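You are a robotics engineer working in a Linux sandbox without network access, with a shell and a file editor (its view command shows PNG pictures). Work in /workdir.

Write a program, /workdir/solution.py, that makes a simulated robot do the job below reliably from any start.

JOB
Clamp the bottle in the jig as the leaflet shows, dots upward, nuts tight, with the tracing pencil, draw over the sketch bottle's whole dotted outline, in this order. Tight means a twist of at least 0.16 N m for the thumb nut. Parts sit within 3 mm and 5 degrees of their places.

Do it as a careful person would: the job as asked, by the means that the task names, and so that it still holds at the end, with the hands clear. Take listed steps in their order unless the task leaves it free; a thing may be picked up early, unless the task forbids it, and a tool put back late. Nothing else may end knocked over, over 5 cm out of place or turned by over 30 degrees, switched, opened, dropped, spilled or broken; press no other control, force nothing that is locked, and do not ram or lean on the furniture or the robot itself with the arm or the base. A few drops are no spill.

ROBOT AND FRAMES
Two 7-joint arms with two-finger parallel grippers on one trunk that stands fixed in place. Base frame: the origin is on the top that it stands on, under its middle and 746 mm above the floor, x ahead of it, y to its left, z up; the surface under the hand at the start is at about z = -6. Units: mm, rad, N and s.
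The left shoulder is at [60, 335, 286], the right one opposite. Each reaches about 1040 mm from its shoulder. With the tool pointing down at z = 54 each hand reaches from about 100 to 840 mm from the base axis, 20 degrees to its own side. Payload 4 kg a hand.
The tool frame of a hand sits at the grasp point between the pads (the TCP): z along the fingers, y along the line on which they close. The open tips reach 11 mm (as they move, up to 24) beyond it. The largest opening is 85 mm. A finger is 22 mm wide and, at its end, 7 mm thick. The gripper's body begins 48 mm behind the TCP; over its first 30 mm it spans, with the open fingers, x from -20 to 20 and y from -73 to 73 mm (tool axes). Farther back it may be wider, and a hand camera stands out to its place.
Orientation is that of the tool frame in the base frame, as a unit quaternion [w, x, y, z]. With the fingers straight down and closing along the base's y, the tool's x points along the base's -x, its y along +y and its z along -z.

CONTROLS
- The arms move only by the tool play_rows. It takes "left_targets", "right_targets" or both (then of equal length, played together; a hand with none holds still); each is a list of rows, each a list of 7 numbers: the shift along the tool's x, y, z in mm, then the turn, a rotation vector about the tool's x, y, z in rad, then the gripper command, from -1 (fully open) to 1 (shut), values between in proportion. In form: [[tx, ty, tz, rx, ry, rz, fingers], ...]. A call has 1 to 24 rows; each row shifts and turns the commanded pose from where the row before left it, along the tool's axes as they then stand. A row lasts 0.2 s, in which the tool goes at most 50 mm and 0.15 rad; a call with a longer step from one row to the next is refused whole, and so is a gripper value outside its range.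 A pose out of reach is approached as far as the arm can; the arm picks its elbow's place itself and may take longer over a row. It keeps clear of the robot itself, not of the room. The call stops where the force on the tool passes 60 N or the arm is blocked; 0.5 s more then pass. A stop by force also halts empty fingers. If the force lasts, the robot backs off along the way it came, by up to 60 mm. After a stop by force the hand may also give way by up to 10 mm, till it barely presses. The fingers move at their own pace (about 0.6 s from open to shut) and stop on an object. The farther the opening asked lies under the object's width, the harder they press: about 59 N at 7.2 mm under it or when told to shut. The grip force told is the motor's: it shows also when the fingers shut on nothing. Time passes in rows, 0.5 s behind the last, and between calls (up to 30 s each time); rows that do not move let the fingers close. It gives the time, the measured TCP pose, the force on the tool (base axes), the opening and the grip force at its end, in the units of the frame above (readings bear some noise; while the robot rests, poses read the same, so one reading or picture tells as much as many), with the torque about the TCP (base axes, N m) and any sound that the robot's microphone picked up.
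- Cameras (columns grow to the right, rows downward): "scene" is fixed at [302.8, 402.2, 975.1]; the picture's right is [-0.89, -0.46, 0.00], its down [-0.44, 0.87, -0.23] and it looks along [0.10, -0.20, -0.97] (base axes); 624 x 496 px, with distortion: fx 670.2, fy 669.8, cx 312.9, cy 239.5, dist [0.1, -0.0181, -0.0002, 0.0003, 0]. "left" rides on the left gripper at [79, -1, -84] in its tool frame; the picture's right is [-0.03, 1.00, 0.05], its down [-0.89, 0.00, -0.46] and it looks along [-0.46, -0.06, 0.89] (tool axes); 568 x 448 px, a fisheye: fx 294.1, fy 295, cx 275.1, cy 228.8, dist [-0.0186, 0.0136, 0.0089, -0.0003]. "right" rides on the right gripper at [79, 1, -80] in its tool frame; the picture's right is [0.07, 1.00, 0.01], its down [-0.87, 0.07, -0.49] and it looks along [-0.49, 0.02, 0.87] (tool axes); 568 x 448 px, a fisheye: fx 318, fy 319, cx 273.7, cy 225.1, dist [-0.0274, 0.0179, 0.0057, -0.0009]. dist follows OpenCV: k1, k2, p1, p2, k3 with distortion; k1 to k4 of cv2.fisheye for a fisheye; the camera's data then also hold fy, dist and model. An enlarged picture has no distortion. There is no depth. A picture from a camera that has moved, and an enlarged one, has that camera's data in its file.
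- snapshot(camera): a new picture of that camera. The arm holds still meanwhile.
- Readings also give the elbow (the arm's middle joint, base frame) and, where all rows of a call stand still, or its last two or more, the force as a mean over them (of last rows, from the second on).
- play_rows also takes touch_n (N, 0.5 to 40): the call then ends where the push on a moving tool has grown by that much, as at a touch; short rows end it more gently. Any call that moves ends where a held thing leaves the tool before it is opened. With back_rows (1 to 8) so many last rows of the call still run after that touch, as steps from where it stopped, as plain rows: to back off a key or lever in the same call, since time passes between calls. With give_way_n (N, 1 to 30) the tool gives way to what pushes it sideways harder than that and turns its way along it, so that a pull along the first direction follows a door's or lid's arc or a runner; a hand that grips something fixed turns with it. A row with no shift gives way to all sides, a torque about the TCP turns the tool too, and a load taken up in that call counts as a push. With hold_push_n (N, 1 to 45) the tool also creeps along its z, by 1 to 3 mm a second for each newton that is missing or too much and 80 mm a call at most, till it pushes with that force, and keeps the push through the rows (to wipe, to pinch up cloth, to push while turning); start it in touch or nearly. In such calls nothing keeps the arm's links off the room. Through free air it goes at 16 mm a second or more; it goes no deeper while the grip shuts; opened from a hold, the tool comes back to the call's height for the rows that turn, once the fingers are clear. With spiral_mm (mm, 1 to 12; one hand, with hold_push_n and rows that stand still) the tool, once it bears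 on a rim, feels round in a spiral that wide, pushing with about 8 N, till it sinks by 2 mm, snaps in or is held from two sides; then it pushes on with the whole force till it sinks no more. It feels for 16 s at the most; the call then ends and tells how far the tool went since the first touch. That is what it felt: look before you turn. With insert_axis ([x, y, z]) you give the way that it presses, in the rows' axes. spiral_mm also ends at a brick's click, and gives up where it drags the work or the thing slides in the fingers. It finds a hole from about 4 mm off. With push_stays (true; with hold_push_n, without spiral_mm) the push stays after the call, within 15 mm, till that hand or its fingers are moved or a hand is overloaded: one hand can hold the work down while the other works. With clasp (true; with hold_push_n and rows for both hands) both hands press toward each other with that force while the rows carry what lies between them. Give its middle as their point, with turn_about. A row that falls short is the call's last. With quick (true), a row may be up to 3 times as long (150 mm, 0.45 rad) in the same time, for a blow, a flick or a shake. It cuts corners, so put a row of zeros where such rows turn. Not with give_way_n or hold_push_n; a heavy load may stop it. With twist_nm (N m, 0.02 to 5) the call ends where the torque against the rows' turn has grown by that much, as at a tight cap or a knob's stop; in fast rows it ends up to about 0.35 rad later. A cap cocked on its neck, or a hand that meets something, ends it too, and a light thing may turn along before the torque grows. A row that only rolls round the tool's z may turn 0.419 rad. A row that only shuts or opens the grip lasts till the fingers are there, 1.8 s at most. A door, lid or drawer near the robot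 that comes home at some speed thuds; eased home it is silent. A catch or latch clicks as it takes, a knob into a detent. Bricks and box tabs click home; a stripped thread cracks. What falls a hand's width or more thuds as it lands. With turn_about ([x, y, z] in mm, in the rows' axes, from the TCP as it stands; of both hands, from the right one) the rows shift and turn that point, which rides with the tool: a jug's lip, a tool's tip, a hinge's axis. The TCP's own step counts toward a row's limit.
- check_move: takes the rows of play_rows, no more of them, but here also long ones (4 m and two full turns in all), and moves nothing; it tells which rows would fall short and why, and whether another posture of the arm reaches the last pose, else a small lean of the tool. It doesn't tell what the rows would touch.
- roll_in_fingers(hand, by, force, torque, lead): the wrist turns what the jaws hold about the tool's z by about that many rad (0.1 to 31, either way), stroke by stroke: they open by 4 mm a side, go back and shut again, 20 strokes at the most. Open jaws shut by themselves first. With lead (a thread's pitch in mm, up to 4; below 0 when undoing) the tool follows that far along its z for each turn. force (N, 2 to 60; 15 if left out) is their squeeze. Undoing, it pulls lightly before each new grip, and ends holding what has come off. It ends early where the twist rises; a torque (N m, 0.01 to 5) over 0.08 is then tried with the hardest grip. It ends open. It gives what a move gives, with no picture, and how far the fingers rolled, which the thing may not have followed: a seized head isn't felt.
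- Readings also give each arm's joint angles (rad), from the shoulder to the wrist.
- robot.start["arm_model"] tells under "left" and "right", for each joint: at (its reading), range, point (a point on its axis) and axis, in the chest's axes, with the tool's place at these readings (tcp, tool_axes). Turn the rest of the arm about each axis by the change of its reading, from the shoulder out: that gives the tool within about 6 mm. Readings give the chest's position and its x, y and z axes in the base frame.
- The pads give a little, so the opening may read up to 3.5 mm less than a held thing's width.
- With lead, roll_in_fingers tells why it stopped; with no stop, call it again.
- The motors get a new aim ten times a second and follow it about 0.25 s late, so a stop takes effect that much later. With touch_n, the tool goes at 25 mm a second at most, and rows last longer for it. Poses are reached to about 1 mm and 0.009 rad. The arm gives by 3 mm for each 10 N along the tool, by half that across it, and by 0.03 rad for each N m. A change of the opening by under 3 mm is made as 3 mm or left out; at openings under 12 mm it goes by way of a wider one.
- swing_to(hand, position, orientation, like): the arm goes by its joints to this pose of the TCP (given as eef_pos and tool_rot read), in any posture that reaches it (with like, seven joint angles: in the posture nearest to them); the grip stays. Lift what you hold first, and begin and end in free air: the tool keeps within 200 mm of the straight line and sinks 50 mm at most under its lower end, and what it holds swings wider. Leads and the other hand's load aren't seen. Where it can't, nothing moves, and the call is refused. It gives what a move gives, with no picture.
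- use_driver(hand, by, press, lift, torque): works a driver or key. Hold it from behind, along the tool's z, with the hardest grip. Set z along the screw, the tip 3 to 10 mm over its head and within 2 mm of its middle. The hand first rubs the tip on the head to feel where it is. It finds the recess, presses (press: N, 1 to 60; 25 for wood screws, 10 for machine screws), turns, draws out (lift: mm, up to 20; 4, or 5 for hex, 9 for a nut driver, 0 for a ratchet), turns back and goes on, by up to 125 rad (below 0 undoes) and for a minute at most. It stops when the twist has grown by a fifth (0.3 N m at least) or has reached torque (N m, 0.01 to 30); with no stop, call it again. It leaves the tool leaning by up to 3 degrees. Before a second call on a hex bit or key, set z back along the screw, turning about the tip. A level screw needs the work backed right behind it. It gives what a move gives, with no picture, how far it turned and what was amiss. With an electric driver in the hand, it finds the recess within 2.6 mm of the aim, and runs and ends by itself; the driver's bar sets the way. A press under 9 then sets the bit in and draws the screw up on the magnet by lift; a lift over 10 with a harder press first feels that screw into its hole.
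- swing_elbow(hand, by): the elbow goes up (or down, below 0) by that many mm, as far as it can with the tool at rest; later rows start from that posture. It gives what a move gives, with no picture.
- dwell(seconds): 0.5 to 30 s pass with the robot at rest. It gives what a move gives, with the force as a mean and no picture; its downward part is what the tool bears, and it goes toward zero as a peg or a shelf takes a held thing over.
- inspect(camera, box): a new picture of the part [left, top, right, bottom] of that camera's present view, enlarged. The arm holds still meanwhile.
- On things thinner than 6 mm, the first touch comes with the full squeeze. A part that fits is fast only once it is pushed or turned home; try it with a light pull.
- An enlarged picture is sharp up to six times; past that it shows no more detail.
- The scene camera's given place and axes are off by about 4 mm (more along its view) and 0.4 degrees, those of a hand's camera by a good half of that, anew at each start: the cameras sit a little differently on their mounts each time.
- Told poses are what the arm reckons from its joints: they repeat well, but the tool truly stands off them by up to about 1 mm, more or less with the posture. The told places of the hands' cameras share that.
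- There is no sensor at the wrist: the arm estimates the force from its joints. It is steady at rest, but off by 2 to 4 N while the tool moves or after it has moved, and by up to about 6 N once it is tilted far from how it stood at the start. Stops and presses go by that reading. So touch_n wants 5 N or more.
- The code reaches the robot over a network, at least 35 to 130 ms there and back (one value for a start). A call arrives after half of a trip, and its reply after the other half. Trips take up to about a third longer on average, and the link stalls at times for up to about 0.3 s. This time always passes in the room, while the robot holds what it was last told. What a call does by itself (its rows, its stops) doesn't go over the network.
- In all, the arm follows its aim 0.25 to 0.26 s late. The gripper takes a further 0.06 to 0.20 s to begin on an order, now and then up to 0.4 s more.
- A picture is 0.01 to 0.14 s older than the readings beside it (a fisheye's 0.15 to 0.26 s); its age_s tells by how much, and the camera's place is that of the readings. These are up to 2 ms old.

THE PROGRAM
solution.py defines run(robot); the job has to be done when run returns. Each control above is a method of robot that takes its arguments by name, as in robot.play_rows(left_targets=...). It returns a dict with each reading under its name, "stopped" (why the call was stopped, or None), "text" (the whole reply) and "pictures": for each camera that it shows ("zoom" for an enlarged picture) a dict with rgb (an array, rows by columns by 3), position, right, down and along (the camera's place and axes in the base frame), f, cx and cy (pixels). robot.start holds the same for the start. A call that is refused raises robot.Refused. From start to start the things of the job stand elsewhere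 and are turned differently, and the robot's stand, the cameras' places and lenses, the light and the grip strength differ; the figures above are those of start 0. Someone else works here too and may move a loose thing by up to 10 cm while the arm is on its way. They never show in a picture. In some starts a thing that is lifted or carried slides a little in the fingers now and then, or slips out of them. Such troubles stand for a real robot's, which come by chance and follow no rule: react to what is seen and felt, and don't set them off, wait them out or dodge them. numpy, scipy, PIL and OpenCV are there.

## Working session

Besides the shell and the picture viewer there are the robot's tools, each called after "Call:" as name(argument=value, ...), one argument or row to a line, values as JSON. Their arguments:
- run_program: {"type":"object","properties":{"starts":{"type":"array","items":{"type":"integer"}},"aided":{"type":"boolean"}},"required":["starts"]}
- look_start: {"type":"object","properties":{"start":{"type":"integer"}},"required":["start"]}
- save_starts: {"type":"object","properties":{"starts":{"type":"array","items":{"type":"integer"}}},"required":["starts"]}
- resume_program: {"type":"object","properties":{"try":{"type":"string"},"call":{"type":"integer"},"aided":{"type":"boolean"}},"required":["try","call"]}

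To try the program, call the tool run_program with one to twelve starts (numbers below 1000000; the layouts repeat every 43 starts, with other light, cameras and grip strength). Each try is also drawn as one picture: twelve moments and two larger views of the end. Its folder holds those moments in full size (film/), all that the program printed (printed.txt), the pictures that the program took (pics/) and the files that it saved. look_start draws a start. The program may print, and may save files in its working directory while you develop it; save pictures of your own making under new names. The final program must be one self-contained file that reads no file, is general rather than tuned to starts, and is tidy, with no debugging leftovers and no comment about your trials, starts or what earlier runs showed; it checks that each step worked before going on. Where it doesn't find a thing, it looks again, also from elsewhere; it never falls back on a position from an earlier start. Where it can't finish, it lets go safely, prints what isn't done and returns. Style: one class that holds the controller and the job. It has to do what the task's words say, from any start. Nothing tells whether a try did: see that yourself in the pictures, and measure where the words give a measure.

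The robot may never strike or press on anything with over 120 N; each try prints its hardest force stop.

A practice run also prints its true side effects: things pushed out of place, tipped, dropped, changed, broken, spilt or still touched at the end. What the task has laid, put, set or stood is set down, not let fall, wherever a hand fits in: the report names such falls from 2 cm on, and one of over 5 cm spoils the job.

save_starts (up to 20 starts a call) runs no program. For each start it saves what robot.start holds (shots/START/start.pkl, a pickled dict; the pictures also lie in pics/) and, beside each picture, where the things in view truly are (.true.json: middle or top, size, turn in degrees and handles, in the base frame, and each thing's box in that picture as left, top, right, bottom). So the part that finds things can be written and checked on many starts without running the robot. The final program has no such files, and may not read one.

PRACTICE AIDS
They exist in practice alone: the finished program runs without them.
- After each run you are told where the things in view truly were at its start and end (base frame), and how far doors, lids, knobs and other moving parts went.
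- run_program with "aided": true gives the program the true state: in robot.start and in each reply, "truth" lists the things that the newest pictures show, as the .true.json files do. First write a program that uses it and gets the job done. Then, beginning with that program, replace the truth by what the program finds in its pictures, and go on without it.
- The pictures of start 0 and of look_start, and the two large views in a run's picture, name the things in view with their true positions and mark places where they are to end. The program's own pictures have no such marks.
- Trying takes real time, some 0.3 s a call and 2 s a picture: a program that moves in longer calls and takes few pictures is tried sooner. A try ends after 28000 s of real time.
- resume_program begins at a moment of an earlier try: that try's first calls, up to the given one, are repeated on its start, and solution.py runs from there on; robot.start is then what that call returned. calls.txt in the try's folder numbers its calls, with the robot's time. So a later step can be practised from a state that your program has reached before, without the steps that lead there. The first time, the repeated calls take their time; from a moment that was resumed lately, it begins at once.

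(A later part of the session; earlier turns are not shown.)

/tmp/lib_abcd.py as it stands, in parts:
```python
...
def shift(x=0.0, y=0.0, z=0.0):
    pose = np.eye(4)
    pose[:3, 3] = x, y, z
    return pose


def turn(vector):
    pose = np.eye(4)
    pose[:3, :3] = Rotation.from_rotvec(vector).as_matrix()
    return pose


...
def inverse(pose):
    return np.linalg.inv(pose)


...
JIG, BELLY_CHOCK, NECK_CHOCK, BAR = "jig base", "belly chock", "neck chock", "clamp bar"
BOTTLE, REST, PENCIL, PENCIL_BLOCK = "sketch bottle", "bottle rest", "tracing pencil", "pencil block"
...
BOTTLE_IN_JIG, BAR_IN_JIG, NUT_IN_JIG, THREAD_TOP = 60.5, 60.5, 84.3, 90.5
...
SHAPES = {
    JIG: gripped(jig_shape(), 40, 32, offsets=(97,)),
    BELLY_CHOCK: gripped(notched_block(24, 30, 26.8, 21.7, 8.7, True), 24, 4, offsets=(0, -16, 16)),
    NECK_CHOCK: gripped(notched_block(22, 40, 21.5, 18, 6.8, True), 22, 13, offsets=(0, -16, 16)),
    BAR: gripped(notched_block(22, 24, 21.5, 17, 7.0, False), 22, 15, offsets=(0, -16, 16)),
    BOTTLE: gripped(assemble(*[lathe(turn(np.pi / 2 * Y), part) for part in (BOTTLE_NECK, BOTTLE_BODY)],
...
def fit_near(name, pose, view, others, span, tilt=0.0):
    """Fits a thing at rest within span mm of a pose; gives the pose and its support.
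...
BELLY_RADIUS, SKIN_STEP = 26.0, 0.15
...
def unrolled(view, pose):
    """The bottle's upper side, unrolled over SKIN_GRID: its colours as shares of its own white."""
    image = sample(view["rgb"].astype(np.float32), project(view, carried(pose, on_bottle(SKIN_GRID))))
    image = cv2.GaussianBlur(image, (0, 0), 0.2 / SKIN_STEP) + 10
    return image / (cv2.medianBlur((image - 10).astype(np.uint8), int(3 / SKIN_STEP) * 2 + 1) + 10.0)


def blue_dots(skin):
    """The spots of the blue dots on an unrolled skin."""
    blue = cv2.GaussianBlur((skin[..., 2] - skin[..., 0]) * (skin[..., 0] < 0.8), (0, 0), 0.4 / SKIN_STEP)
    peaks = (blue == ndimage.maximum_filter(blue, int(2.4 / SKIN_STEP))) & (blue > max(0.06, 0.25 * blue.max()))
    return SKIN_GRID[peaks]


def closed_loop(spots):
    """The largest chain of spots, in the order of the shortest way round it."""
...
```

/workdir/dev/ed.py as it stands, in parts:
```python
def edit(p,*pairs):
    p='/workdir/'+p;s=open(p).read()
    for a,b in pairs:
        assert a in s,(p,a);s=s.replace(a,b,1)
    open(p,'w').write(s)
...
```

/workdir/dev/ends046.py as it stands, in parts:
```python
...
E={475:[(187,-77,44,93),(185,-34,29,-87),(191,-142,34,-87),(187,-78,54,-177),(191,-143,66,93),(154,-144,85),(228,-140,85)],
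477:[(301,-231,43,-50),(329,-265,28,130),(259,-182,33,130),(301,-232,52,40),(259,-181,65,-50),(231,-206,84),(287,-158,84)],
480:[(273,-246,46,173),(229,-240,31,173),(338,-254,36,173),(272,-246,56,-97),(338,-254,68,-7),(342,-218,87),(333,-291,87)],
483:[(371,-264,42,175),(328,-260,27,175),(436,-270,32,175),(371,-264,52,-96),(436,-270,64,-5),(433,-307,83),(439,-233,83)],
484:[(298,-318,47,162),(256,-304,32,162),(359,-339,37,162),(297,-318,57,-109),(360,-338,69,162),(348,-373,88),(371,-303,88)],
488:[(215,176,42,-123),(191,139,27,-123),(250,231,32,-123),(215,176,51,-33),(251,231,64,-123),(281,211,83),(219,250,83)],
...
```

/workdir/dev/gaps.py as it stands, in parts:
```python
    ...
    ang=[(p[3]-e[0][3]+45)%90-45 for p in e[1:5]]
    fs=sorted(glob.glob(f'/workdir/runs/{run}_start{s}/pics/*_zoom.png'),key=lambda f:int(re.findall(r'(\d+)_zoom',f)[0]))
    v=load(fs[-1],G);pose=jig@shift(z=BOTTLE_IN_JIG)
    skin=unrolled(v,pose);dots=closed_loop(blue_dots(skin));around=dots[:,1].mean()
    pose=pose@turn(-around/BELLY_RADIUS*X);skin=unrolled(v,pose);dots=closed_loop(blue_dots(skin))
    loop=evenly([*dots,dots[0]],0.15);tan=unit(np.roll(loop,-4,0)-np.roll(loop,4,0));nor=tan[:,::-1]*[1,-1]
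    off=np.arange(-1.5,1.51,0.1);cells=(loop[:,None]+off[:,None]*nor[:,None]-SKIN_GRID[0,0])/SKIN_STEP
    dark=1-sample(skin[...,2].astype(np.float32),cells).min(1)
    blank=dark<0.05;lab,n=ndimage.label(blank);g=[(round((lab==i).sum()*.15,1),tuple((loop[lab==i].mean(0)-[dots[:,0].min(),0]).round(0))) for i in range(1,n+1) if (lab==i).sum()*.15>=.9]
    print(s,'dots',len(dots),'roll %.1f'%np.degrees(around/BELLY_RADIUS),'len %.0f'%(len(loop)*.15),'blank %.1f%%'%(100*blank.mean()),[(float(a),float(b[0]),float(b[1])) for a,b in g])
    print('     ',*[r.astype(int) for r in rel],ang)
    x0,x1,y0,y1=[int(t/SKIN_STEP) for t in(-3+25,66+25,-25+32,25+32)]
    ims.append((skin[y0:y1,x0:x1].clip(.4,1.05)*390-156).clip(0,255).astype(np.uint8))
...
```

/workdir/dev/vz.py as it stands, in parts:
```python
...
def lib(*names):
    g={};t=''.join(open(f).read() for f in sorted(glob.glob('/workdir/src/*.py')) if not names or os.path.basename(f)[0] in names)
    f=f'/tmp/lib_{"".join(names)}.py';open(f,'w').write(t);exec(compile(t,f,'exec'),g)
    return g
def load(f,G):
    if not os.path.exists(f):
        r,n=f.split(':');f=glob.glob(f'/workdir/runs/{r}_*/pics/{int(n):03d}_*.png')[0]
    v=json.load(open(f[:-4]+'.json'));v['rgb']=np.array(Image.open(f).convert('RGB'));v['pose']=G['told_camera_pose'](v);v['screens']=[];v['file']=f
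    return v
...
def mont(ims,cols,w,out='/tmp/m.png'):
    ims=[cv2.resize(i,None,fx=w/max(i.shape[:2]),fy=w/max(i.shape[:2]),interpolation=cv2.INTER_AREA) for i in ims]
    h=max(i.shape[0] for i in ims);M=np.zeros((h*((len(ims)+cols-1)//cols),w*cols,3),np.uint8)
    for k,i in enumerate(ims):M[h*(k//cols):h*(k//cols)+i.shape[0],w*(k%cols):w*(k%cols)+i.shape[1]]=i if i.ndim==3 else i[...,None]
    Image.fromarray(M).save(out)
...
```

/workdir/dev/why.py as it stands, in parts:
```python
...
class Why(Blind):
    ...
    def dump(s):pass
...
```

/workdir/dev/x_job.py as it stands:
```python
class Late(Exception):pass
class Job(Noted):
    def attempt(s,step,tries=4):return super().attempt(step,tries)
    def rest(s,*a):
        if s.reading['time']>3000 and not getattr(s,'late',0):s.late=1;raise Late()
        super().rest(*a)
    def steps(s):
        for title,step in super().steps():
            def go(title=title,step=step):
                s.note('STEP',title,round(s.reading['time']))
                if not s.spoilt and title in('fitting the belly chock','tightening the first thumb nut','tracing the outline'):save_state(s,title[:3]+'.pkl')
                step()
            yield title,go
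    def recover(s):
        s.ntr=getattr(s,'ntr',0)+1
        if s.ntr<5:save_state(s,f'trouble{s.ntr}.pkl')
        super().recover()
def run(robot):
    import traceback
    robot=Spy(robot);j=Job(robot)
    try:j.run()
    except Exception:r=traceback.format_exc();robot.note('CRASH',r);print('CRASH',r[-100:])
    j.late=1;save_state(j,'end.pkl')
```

View /tmp/m.png

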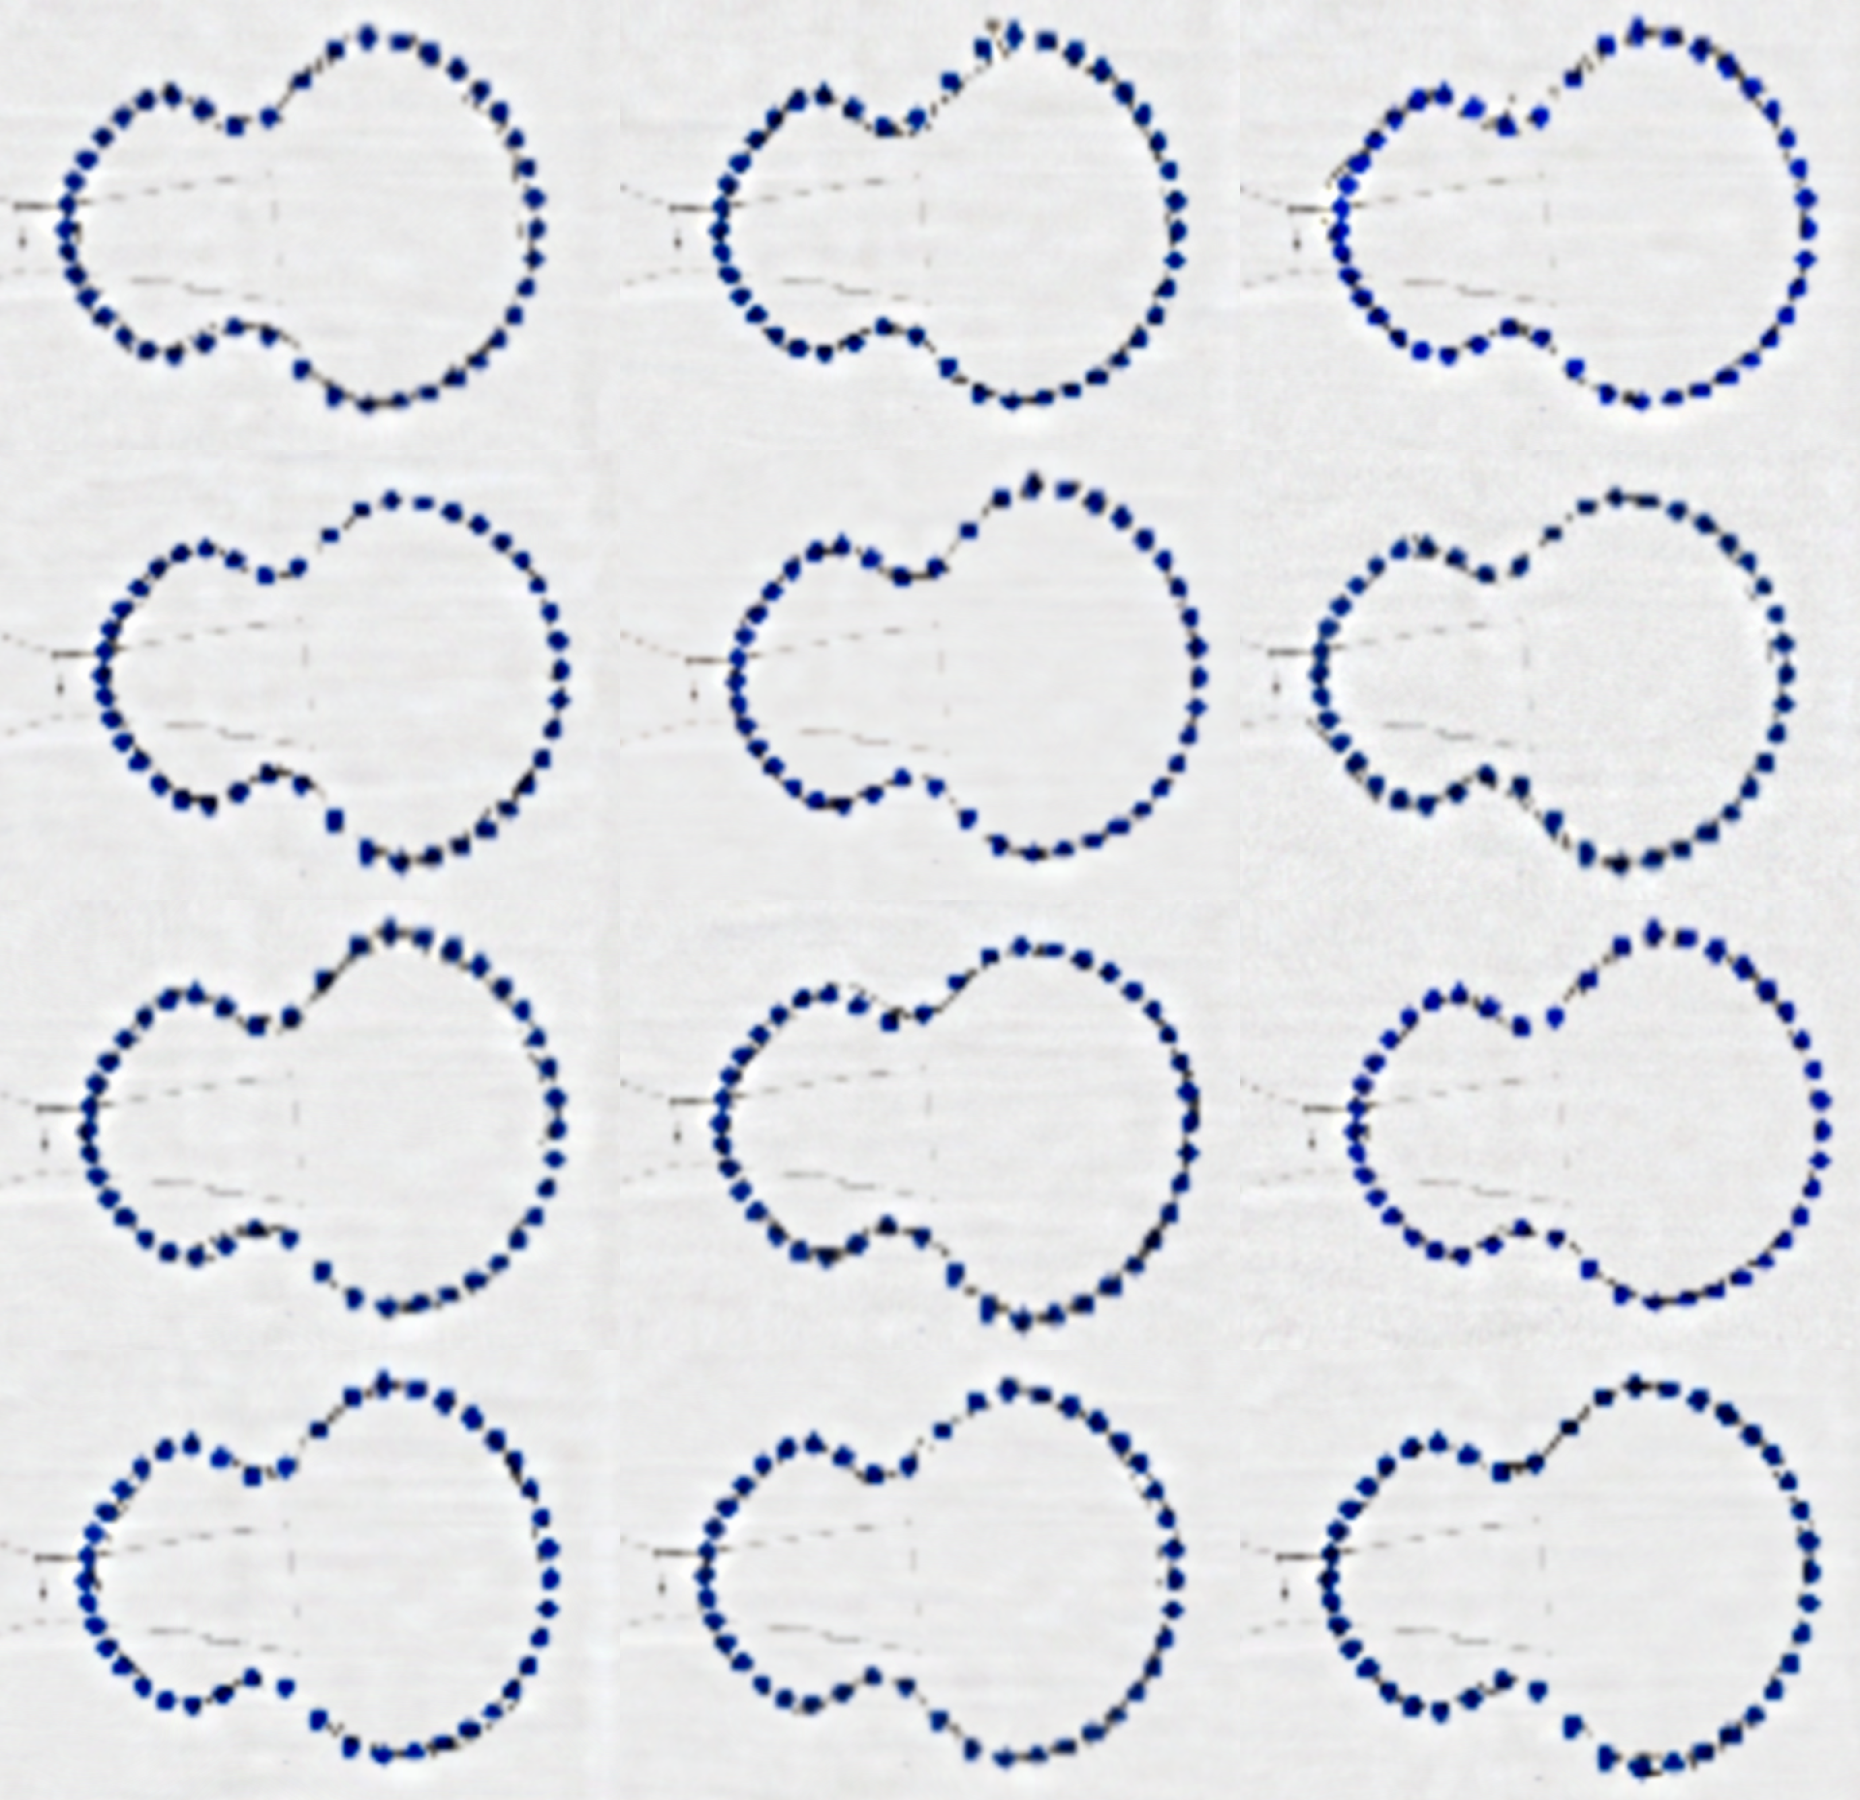

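```bash
cd /workdir; cat src/c_fit.py | sed -n 1,140p; sed -n 1,60p src/h_look.py; cat dev/rolls.py
```

```text
# ---------------------------------------------------------------- fitting shapes to pictures

def hidden(points, eye, bodies):
    """Which points the bodies, as (solids, pose) pairs, screen from the eye."""
    screened = np.zeros(len(points), bool)
    for solids, pose in bodies:
        back = inverse(pose)
        local, local_eye = carried(back, points), carried(back, eye)
        for faces in solids:
            start = local @ faces[:, :3].T + faces[:, 3] + 0.15
            slope = (local_eye - local) @ faces[:, :3].T + 1e-9
            cut = -start / slope
            screened |= np.where(slope < 0, cut, 0).max(1).clip(0) < np.where(slope > 0, cut, 1).min(1)
    return screened


def outline(shape, eye):
    """Points and tangents of a shape's edges and of its silhouette from an eye in its own frame."""
    creases = shape["creases"]
    creases = creases[((eye - creases[:, :1]) * creases[:, 2:]).sum(-1).prod(1) < 0]
    points, tangents = [shape["edges"][:, :3], creases[:, 0]], [shape["edges"][:, 3:], creases[:, 1]]
    for frame, height, radius, slope in shape["rounds"]:
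        e = carried(inverse(frame), eye)
        cosine = (radius + slope * (e[2] - height)) / (np.hypot(e[0], e[1]) + 1e-9)
        ok = np.abs(cosine) < 0.98
        for side in (-1, 1):
            angle = np.arctan2(e[1], e[0]) + side * np.arccos(cosine[ok])
            out = np.outer(np.cos(angle), X) + np.outer(np.sin(angle), Y)
            points.append(carried(frame, out * radius[ok, None] + np.outer(height[ok], Z)))
            tangents.append(unit(out * slope[ok, None] + Z) @ frame[:3, :3].T)
    return np.vstack(points), np.vstack(tangents)


def edge_profiles(shape, pose, views, frame, reach, others, steps=15):
    """Contrast across the visible edges of a shape, sampled to reach mm on either side of them.

    Gives, for each edge point, the contrasts, the spacing of the samples in mm, and how far the edge
    moves for each part of a twist in frame.
    """
    found = [(np.zeros((0, 2 * steps + 1)), np.zeros(0), np.zeros((0, 6)))]
    for view in views:
        eye = view["pose"][:3, 3]
        points, tangents = outline(shape, carried(inverse(pose), eye))
        points, tangents = carried(pose, points), tangents @ pose[:3, :3].T
        across = np.cross(tangents, unit(points - eye))
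        ok = in_picture(view, project(view, points), 5) & (norm(across) > 0.2)
        ok[ok] = ~hidden(points[ok], eye, [(shape["solids"], pose), *view["screens"], *others])
        if not ok.any():
            continue
        points, tangents, across = points[ok], tangents[ok], unit(across[ok])
        pixels = project(view, points)
        along = unit(project(view, points + 0.1 * tangents) - pixels)
        per_mm = (project(view, points + 0.1 * across) - pixels) * 10
        per_mm -= along * (per_mm * along).sum(1, keepdims=True)
        scale = np.median(norm(per_mm))
        spacing = max(reach / steps, 0.3 / scale)
        blur = max(1.0, 0.8 * spacing * scale)
        line = pixels[:, None] + per_mm[:, None] * (np.arange(-steps, steps + 1) * spacing)[:, None]
        image = tones(view, blur)
        over, beside = blur * unit(per_mm)[:, None], 1.5 * blur * along[:, None]
        ahead = [sample(image, line + over + k * beside) for k in (-1, 0, 1)]
        behind = [sample(image, line - over + k * beside) for k in (-1, 0, 1)]
        contrast = norm(sum(ahead) - sum(behind)) / 3
        askew = norm(ahead[2] + behind[2] - ahead[0] - behind[0]) / 3
        lever = np.cross(points - frame[:3, 3], across)
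        found.append(((contrast - askew).clip(0), np.full(len(points), spacing),
                      np.hstack([across @ frame[:3, :3], lever @ frame[:3, :3]])))
    return [np.concatenate(part) for part in zip(*found)]


def search_pose(shape, pose, views, frame, spans, others=()):
    """The pose with the strongest edges among all twists in frame that stay within spans."""
    spans = np.asarray(spans, float)
    reach = norm(spans[:3]) + 0.5 * norm(spans[3:]) * shape["radius"]
    contrast, spacing, motion = edge_profiles(shape, pose, views, frame, reach, others, steps=24)
    if len(contrast) < 12:
        return pose
    some = slice(None, None, 1 + len(contrast) // 350)
    merit = np.pad(contrast / (contrast + 0.06), ((0, 0), (1, 1)))[some]
    counts = (25, 25, 25, 11, 11, 11) if np.count_nonzero(spans[:3]) < 3 else (17, 17, 17, 5, 5, 5)
    ranges = [np.linspace(-s, s, n) if s else [0.0] for s, n in zip(spans, counts)]
    twists = np.stack(np.meshgrid(*ranges), -1).reshape(-1, 6)
    cells = (twists @ (motion / spacing[:, None])[some].T + 25.5).astype(int).clip(0, 50)
    return nudged(pose, frame, twists[merit[np.arange(len(merit)), cells].sum(1).argmax()])


def nearest_edges(contrast, spacing):
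    """For each profile the offset in mm of its best peak near the middle, and that peak's contrast."""
    steps = contrast.shape[1] // 2
    left, middle, right = contrast[:, :-2], contrast[:, 1:-1], contrast[:, 2:]
    offsets = np.arange(1 - steps, steps)
    merit = np.where((middle >= left) & (middle > right), middle / (middle + 0.08), 0)
    best = np.arange(len(contrast)), (merit * np.exp(-2 * (offsets / steps) ** 2)).argmax(1)
    bend = np.minimum(left[best] + right[best] - 2 * middle[best], -1e-9)
    fraction = (0.5 * (left[best] - right[best]) / bend).clip(-0.5, 0.5)
    return (offsets[best[1]] + fraction) * spacing, np.where(merit[best] > 0, middle[best], 0)


def refine_pose(shape, pose, views, frame, slack, others=(), reaches=(2.0, 1.2, 1.0)):
    """Least-squares fit to the nearest edges; slack is how much each part of a twist in frame may give.

    Gives the pose and its support: the share of the visible edges that the pictures show, taken
    along the frame's x or y, whichever is less.
    """
    stiffness = 1 / np.maximum(slack, 1e-7) ** 2
    total, support = np.zeros(6), 0.0
    for reach in reaches:
        contrast, spacing, motion = edge_profiles(shape, pose, views, frame, reach, others)
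        if len(contrast) < 12:
            return pose, 0.0
        offset, strength = nearest_edges(contrast, spacing)
        noise = np.maximum(3 * spacing, shape["vague"])
        twist = np.zeros(6)
        for width in (3, 2, 1, 1):
            miss = (offset - motion @ twist) / (width * noise)
            weight = strength ** 2 / (strength ** 2 + 0.04 ** 2) / (1 + miss ** 2) ** 2 / (2 * noise) ** 2
            normal = (motion.T * weight) @ motion + np.diag(stiffness)
            twist = np.linalg.solve(normal, motion.T @ (weight * offset) - stiffness * total)
        pose, total = nudged(pose, frame, twist), total + twist
        met = (np.abs(offset - motion @ twist) < 1.7 * noise) & (strength > 0.035)
        support = min(np.average(met, weights=motion[:, axis] ** 2 + 1e-6) for axis in (0, 1))
    return pose, float(support)


def fit_near(name, pose, view, others, span, tilt=0.0):
    """Fits a thing at rest within span mm of a pose; gives the pose and its support.

    One picture tells little about how far away a small round thing is, so that keeps its height.
    """
    shape, standing = SHAPES[name], abs(pose[2, 2]) > 0.999 and name in ROUND
    depth, spin = (0, 0) if standing else (min(2, shape["radius"] / 20), 4 / shape["radius"])
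    frame, reaches = level(pose @ shift(*middle_of(shape))), (2.0, 1.2, 1.0)
    if np.abs(pose[2, :3]).max() < 0.999:
        tilt, reaches = 0.15, (5.0, 4.0, 3.0, *reaches)
    seen = search_pose(shape, pose, [view], frame, [span, span, 0, 0, 0, spin], others)
    frame = seen @ inverse(pose) @ frame
    seen = search_pose(shape, seen, [view], frame, [2, 2, 1.5 * depth, 0, 0, spin / 6], others)
    return refine_pose(shape, seen, [view], frame, [3, 3, depth + 40 * tilt, tilt, tilt, spin], others, reaches)

    # ------------------------------------------------------------ close looks

    def bodies(self, without):
        """The solids and poses of the things that may screen another one."""
        poses = dict(self.poses, **{name: self.tool(hand) @ pose for hand, (name, pose) in self.held.items()})
        return [(SHAPES[name]["solids"], pose) for name, pose in poses.items() if name not in (without, REST)]

    def riders(self, name):
        """The things that move along with one."""
        held_by = HOLDERS.get(name)
        together = held_by in self.poses and name in self.poses and gap(self.poses[held_by], self.poses[name])[0] < 20
        return self.fitted if name == JIG else [held_by] if together else []

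    def move_record(self, name, pose):
        """Notes a thing's new pose, and that of what has moved along. What has tipped over can't lie under the table."""
        if pose[2, 2] < 0.999:
            pose = shift(z=max(0, self.table - carried(pose, SHAPES[name]["skin"])[:, 2].min())) @ pose
        change = pose @ inverse(self.poses.get(name, pose))
        for part in self.riders(name):
            if name == JIG or abs(pose[2, 3] - self.poses[name][2, 3]) < 8:
                self.poses[part] = change @ self.poses[part]
        if name in HOLDERS:
            self.poses.setdefault(HOLDERS[name], pose @ shift(z=-PENCIL_IN_BLOCK * (name == PENCIL)))
        if name == JIG:
            self.table = pose[2, 3]
        self.poses[name] = pose

    def sight(self, hand, name, details=(), tilt=0.0):
        """Fits a thing close to where it is thought to be; tells whether it is there."""
        shape, others = SHAPES[name], self.bodies(name)
        view = self.enlarge(hand, carried(self.poses[name], shape["skin"]), 14)
        pose, support = fit_near(name, self.poses[name], view, others, 11, tilt) if view else (self.poses[name], 0)
        self.note("sight", name, round(support, 2), (inverse(self.poses[name]) @ pose)[:3, 3], np.degrees(rotation_vector(inverse(self.poses[name]) @ pose)))
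        if support < 0.45:
            return False
        closer = self.enlarge(hand, carried(pose, details)) if len(details) else None
        if closer:
            pose, _ = refine_pose(shape, pose, [closer], pose @ shift(*np.mean(details, 0)), [0.5, 0.5, 0, 0, 0, 0.002],
                                  others, reaches=(1.0, 0.8))
        self.move_record(name, pose)
        return True

    def watch(self, hand, name, details=()):
        """Looks at a thing till it is seen at rest; tells whether it is still about where it was thought to be."""
        first, last = self.poses[name], None
        for _ in range(6):
            self.rest(0.7)
            if not self.sight(hand, name, details if last is not None else ()):
                self.spoilt.append((hand, self.aims[hand]))
                self.search(name)
                if gap(first, self.poses[name])[0] > 14:
                    self.spoilt.clear()
                return False
            if last is not None and gap(last, self.poses[name])[0] < 1.0:
                break
            last = self.poses[name]
        return gap(first, self.poses[name])[0] < 14

    def look_down_on(self, point, distance=215.0, aside=15.0):
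import json,re,sys,glob,numpy as np
for d in sorted(glob.glob('/workdir/runs/%s_*'%sys.argv[1])):
    N=[e['note'] for e in map(json.loads,open(d+'/spy.jsonl')) if 'note' in e]
    R=np.array([[float(v) for v in re.findall(r'\[([^\]]*)\]',n)[-1].split()] for n in N if n.startswith('register')])
    D=[n.split()[-1][:4] for n in N if n.startswith('draw ')]
    B=' '.join('|' if n.startswith('STEP') else '%s/%s'%tuple(n.split()[2:4]) for n in N if re.match(r'bottle \d|STEP (tra|che)',n))
    if len(R):print(d[-3:],int(d[-3:])%43,'hold',D,'n',len(R),'short %.1f..%.1f roll %.1f..%.1f'%(R[:,0].min(),R[:,0].max(),R[:,1].min(),R[:,1].max()),B)
```

```bash
cd /workdir/dev && export OMP_NUM_THREADS=1 && grep -n "def calibrate" -A32 ../src/f_robot.py ../src/h_*.py | cut -d- -f3- ; grep -n "def enlarge" -B14 -A22 ../src/f_robot.py; ls -v ../runs/046_start504/pics | grep png | head -14; head -20 ../runs/046_start504/calls.txt
```

```text
../src/f_robot.py:129:    def calibrate(self, hand):
        """Finds how the hand's camera really sits, from where it sees the open pads, unless that is well known."""
        if self.calibration[hand] > 0.85 or self.opening(hand) < 84:
            return
        pads = pads_shape()
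        halves = [pads["skin"][side * pads["skin"][:, 1] > 0] for side in (-1, 1)]
        views = [dict(self.enlarge(hand, carried(self.tool(hand), half), 11), screens=[]) for half in halves]
        tool = views[0]["tool"]
        frame = tool @ shift(10, 0, -8) @ turn(np.pi / 2 * Y)
        fits = []
        for along in (-12, -6, 0, 6, 12):
            seen = search_pose(pads, tool @ shift(z=along), views, frame, [4, 8, 9, 0, 0, 0])
            seen = search_pose(pads, seen, views, frame, [2, 2, 2, 0, 0, 0])
            fits.append(refine_pose(pads, seen, views, frame, [5, 5, 5, 0.005, 0.001, 0.005], reaches=(1.2, 0.8, 0.6)))
        seen, support = max(fits, key=lambda fit: fit[1])
        self.note("calibrate", hand, support)
        if support > self.calibration[hand]:
            self.calibration[hand], self.mounts[hand] = support, inverse(seen) @ tool @ self.mounts[hand]
104-    def lens(self, camera):
105-        """The camera's whole field as it stands now, without a new picture."""
106-        view = self.view(camera, self.robot.start["pictures"][camera])
107-        if camera in HANDS:
108-            view["pose"] = self.tool(camera) @ self.mounts[camera]
109-        return view
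110-
111-    def snapshot(self, camera):
112-        """A new view of the camera's whole field, with the part of it that the robot leaves clear."""
113-        view = self.view(camera, self.robot.snapshot(camera=camera)["pictures"][camera])
114-        arms = [finger_spheres(self.tool(hand), self.opening(hand)) if hand == camera else self.other_arm(other(hand))
115-                for hand in HANDS]
116-        return dict(view, clear=clear_pixels(view, np.vstack([self.trunk, *arms])), tones={})
117-
118:    def enlarge(self, camera, points, margin=8.0):
119-        """An enlarged view of the points with margin mm around them, or None if they are out of sight."""
120-        lens, points = self.lens(camera), np.atleast_2d(points)
121-        pixels = project(lens, points)
122-        pad = max(margin * lens["f"] / norm(points - lens["pose"][:3, 3]).mean(), 10)
123-        low = np.maximum(pixels.min(0) - pad, 0)
124-        high = np.minimum(pixels.max(0) + pad, lens["rgb"].shape[1::-1])
125-        if (high - low).min() < 16:
126-            return None
127-        return self.view(camera, self.robot.inspect(camera=camera, box=[int(b) for b in (*low, *high)])["pictures"]["zoom"])
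128-
129-    def calibrate(self, hand):
130-        """Finds how the hand's camera really sits, from where it sees the open pads, unless that is well known."""
131-        if self.calibration[hand] > 0.85 or self.opening(hand) < 84:
132-            return
133-        pads = pads_shape()
134-        halves = [pads["skin"][side * pads["skin"][:, 1] > 0] for side in (-1, 1)]
135-        views = [dict(self.enlarge(hand, carried(self.tool(hand), half), 11), screens=[]) for half in halves]
136-        tool = views[0]["tool"]
137-        frame = tool @ shift(10, 0, -8) @ turn(np.pi / 2 * Y)
138-        fits = []
139-        for along in (-12, -6, 0, 6, 12):
140-            seen = search_pose(pads, tool @ shift(z=along), views, frame, [4, 8, 9, 0, 0, 0])
000_left.png
000_right.png
000_scene.png
001_zoom.png
002_zoom.png
003_zoom.png
004_zoom.png
005_scene.png
006_left.png
007_right.png
012_right.png
013_zoom.png
014_zoom.png
015_zoom.png
1 0.1 s inspect
2 0.2 s inspect
3 0.5 s inspect
4 0.6 s inspect
5 0.8 s snapshot
6 0.9 s snapshot
7 1.0 s snapshot
8 5.4 s play_rows
9 6.4 s play_rows
10 7.5 s dwell
11 7.6 s snapshot
12 8.9 s inspect
13 9.2 s inspect
14 9.5 s inspect
15 10.9 s inspect
16 11.6 s inspect
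17 12.6 s inspect
18 12.9 s inspect
19 13.2 s inspect
20 13.9 s inspect
```

```bash
cd /workdir/dev && export OMP_NUM_THREADS=1 && python3 - <<'EOF'
from ed import edit
edit('dev/gaps.py',
("v=load(fs[-1],G);pose=jig@shift(z=BOTTLE_IN_JIG)\n",
"""v=load(fs[-1],G);pose=jig@shift(z=BOTTLE_IN_JIG)
    for _ in range(2):
        jig,sj=fit_near(JIG,jig,load(fs[-3],G),[(SHAPES[BOTTLE]['solids'],jig@shift(z=BOTTLE_IN_JIG))],8)
    pose,sb=fit_near(BOTTLE,jig@shift(z=BOTTLE_IN_JIG),load(fs[-2],G),[(SHAPES[JIG]['solids'],jig)],5)
"""),
("print(s,'dots'","print(s,'fit %.2f %.2f'%(sj,sb),(inverse(jig)@pose)[:3,3].round(1),'dots'"),
("    print('     ',*[r.astype(int) for r in rel],ang)\n","    if '-p' in sys.argv:print('     ',*[r.astype(int) for r in rel],ang)\n"))
EOF
python3 gaps.py 046; sed -n '/def nut_height/,$p' ../src/i_job.py
```

```text
475 fit 0.54 0.85 [ 0.7 -0.4 62.2] dots 44 roll 2.0 len 151 blank 1.3% []
477 fit 0.58 0.85 [ 1.3 -0.  61.8] dots 44 roll 0.6 len 152 blank 1.9% [(1.0, 35.0, -20.0)]
480 fit 0.52 0.82 [ 1.7 -0.3 61.9] dots 44 roll 3.2 len 152 blank 5.0% [(1.0, 35.0, 20.0), (1.3, 24.0, 14.0), (1.2, 23.0, -13.0)]
483 fit 0.81 1.00 [ 1.4  0.  61.4] dots 44 roll 1.1 len 152 blank 6.1% [(1.6, 24.0, -14.0), (1.6, 28.0, 18.0)]
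484 fit 0.57 0.85 [ 1.7  0.  61.3] dots 44 roll 0.0 len 152 blank 3.3% [(1.5, 27.0, 17.0)]
488 fit 0.54 0.86 [ 0.7 -0.2 61.9] dots 44 roll 1.5 len 152 blank 5.0% [(1.0, 50.0, -8.0), (1.2, 24.0, -14.0)]
492 fit 0.51 0.88 [ 0.9 -0.1 61.2] dots 44 roll -0.1 len 152 blank 4.5% [(2.7, 24.0, 14.0)]
502 fit 0.54 0.82 [ 1.7  0.1 61.7] dots 44 roll -0.8 len 152 blank 2.3% []
503 fit 0.55 0.83 [ 1.8 -0.2 61.3] dots 44 roll 2.1 len 153 blank 5.7% [(1.6, 21.0, -12.0)]
504 fit 0.60 0.86 [ 1.   0.1 61.3] dots 44 roll -0.1 len 151 blank 8.4% [(2.8, 24.0, 14.0), (1.3, 21.0, 12.0), (1.2, 14.0, -14.0)]
511 fit 0.53 0.85 [ 1.6 -0.  61.7] dots 44 roll 1.0 len 151 blank 3.2% []
513 fit 0.59 0.82 [ 1.9 -0.2 61.2] dots 44 roll -0.1 len 153 blank 5.8% [(2.7, 24.0, 14.0), (1.0, 28.0, 18.0)]
```

```bash
cd /workdir/dev && export OMP_NUM_THREADS=1 && cat > pool.py <<'EOF'
import sys,glob,re,importlib,pickle
from vz import *
G=lib('a','b','c','d');globals().update({k:v for k,v in G.items() if not k.startswith('__')})
from ends046 import E
S=[]
for s,e in E.items():
    jig=shift(*e[0][:2],e[0][2]-50)@turn(np.radians(e[0][3])*Z)
    fs=sorted(glob.glob(f'/workdir/runs/046_start{s}/pics/*_zoom.png'),key=lambda f:int(re.findall(r'(\d+)_zoom',f)[0]))
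    for _ in range(2):jig,sj=fit_near(JIG,jig,load(fs[-3],G),[(SHAPES[BOTTLE]['solids'],jig@shift(z=BOTTLE_IN_JIG))],8)
    pose,sb=fit_near(BOTTLE,jig@shift(z=BOTTLE_IN_JIG),load(fs[-2],G),[(SHAPES[JIG]['solids'],jig)],5)
    v=load(fs[-1],G);dots=closed_loop(blue_dots(unrolled(v,pose)));pose=pose@turn(-dots[:,1].mean()/BELLY_RADIUS*X)
    S.append((str(s),unrolled(v,pose)))
pickle.dump(S,open('/tmp/skins046.pkl','wb'))
ims=[]
for n,skin in S:
    dots=closed_loop(blue_dots(skin));x=dots[:,0].min()
    x0,y0=int((x+12+25)/SKIN_STEP),int((6+32)/SKIN_STEP)
    im=(skin[y0:y0+120,x0:x0+180].clip(.55,1.05)*500-275).clip(0,255).astype(np.uint8)
    im=cv2.resize(im,None,fx=4,fy=4,interpolation=cv2.INTER_CUBIC);cv2.putText(im,n,(5,25),0,.9,(255,0,0),2);ims.append(im)
mont(ims,4,460)
EOF
python3 pool.py; grep -n "def keep_skin" -A6 exp_head.py x_job.py; grep -n "def screw" -B42 -A50 ../src/i_job.py
```

```text
exp_head.py:38:    def keep_skin(s,skin):
exp_head.py-39-        s.nskin=getattr(s,'nskin',0)+1;cv2.imwrite(f'skin{s.nskin}.png',(skin[...,::-1]*200).clip(0,255).astype(np.uint8))
exp_head.py-40-class Aided(Noted):
exp_head.py-41-    def search(s,name):
exp_head.py-42-        s.rest(2);s.robot.snapshot(camera='scene');T=list(s.robot.truth);s.robot.snapshot(camera=s.busy);T+=s.robot.truth
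exp_head.py-43-        c=[true_pose(t) for t in T if t['name'] in name];s.note('search',name,len(c))
exp_head.py-44-        s.move_record(name,min(c,key=lambda P:norm(P[:3,3]-s.poses[name][:3,3])))
269-        self.straighten(hand, 130)
270-        self.set_fingers(hand, opening)
271-        if abs(self.opening(hand) - SHAPES[name]["width"]) > 2.5:
272-            raise Trouble(f"the {name} isn't between the fingers")
273-
274-    def run_down(self, hand, name, stroke):
275-        """Turns a loose nut down most of its thread, or till it resists twice in a row."""
276-        stops = 0
277-        while self.free_turn[name] > gap(stroke[0], stroke[-1])[1] and stops < 2:
278-            first, last = self.on_nut(name, stroke[0]), shift(z=-0.8) @ self.on_nut(name, stroke[-1])
279-            self.grip_nut(hand, name, first, 19)
280-            stops = stops + 1 if self.move(hand, last, pressing=True, twist_nm=0.7) else 0
281-            self.free_turn[name] -= gap(first, self.tool(hand))[1]
282-        self.note("run down", self.free_turn[name], stops)
283-        self.set_fingers(hand, 36)
284-
285-    def tighten(self, hand, name, stroke):
286-        """Turns a nut in small steps till it resists well over TIGHT.
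287-
288-        The arm's torque reading depends on the wrist's angle, so a stroke with open fingers gives its zero.
289-        """
290-        first = self.on_nut(name, stroke[0])
291-        steps = straight(first, self.on_nut(name, stroke[-1]), 30, 0.101)
292-        idle, twists = [], []
293-        for pose in steps:
294-            self.move(hand, pose)
295-            idle.append(self.twist(hand))
296-        self.note("idle", np.array(idle).T)
297-        while len(twists) < 160:
298-            self.grip_nut(hand, name, first, 0)
299-            for pose in steps:
300-                self.move(hand, pose, pressing=True)
301-                angle, torque = self.twist(hand)
302-                twists.append(torque - np.interp(angle, *np.transpose(sorted(idle))))
303-                for count, share in ((4, 1.8), (12, 1.25)):
304-                    if len(twists) >= count and np.mean(twists[-count:]) > share * TIGHT:
305-                        self.note("twists", np.array(twists))
306-                        self.note("tight", np.mean(twists[-count:]))
307-                        return
308-        self.note("twists", np.array(twists))
309-        raise Trouble(f"the {name} doesn't come tight")
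310-
311:    def screw(self, name):
312-        """Runs a nut down its stud and tightens it."""
313-        plan = self.plan_screwing(name)
314-        if "hand" not in plan:
315-            self.shift_jig(partial(self.plan_screwing, name))
316-            raise Trouble(f"there is no room to turn the {name}")
317-        hand, stroke = plan["hand"], plan["poses"]
318-        self.note("screw", hand, plan["merit"], len(stroke), plan["holds"][0][1][:3, 3])
319-        self.set_fingers(hand, 44)
320-        self.go_to_work(plan, shift(z=75) @ stroke[0])
321-        self.reach_nut(hand, name, stroke)
322-        self.move(hand, self.on_nut(name, stroke[len(stroke) // 2]))
323-        self.straighten(hand, 30)
324-        with self.holding(other(hand), plan["holds"]):
325-            try:
326-                self.run_down(hand, name, stroke)
327-                self.tighten(hand, name, stroke[2:7] if len(stroke) > 5 else stroke)
328-            finally:
329-                self.set_fingers(hand, 36)
330-                self.rise(hand, 20)
331-                self.move(hand, shift(z=20) @ self.on_nut(name, stroke[len(stroke) // 2]))
332-        self.rise(hand, 55)
333-        if self.free_turn[name] > 2 * np.pi and (self.nut_height(hand, name) or 0) > 4:
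334-            raise Trouble(f"the {name} binds before it is down")
```

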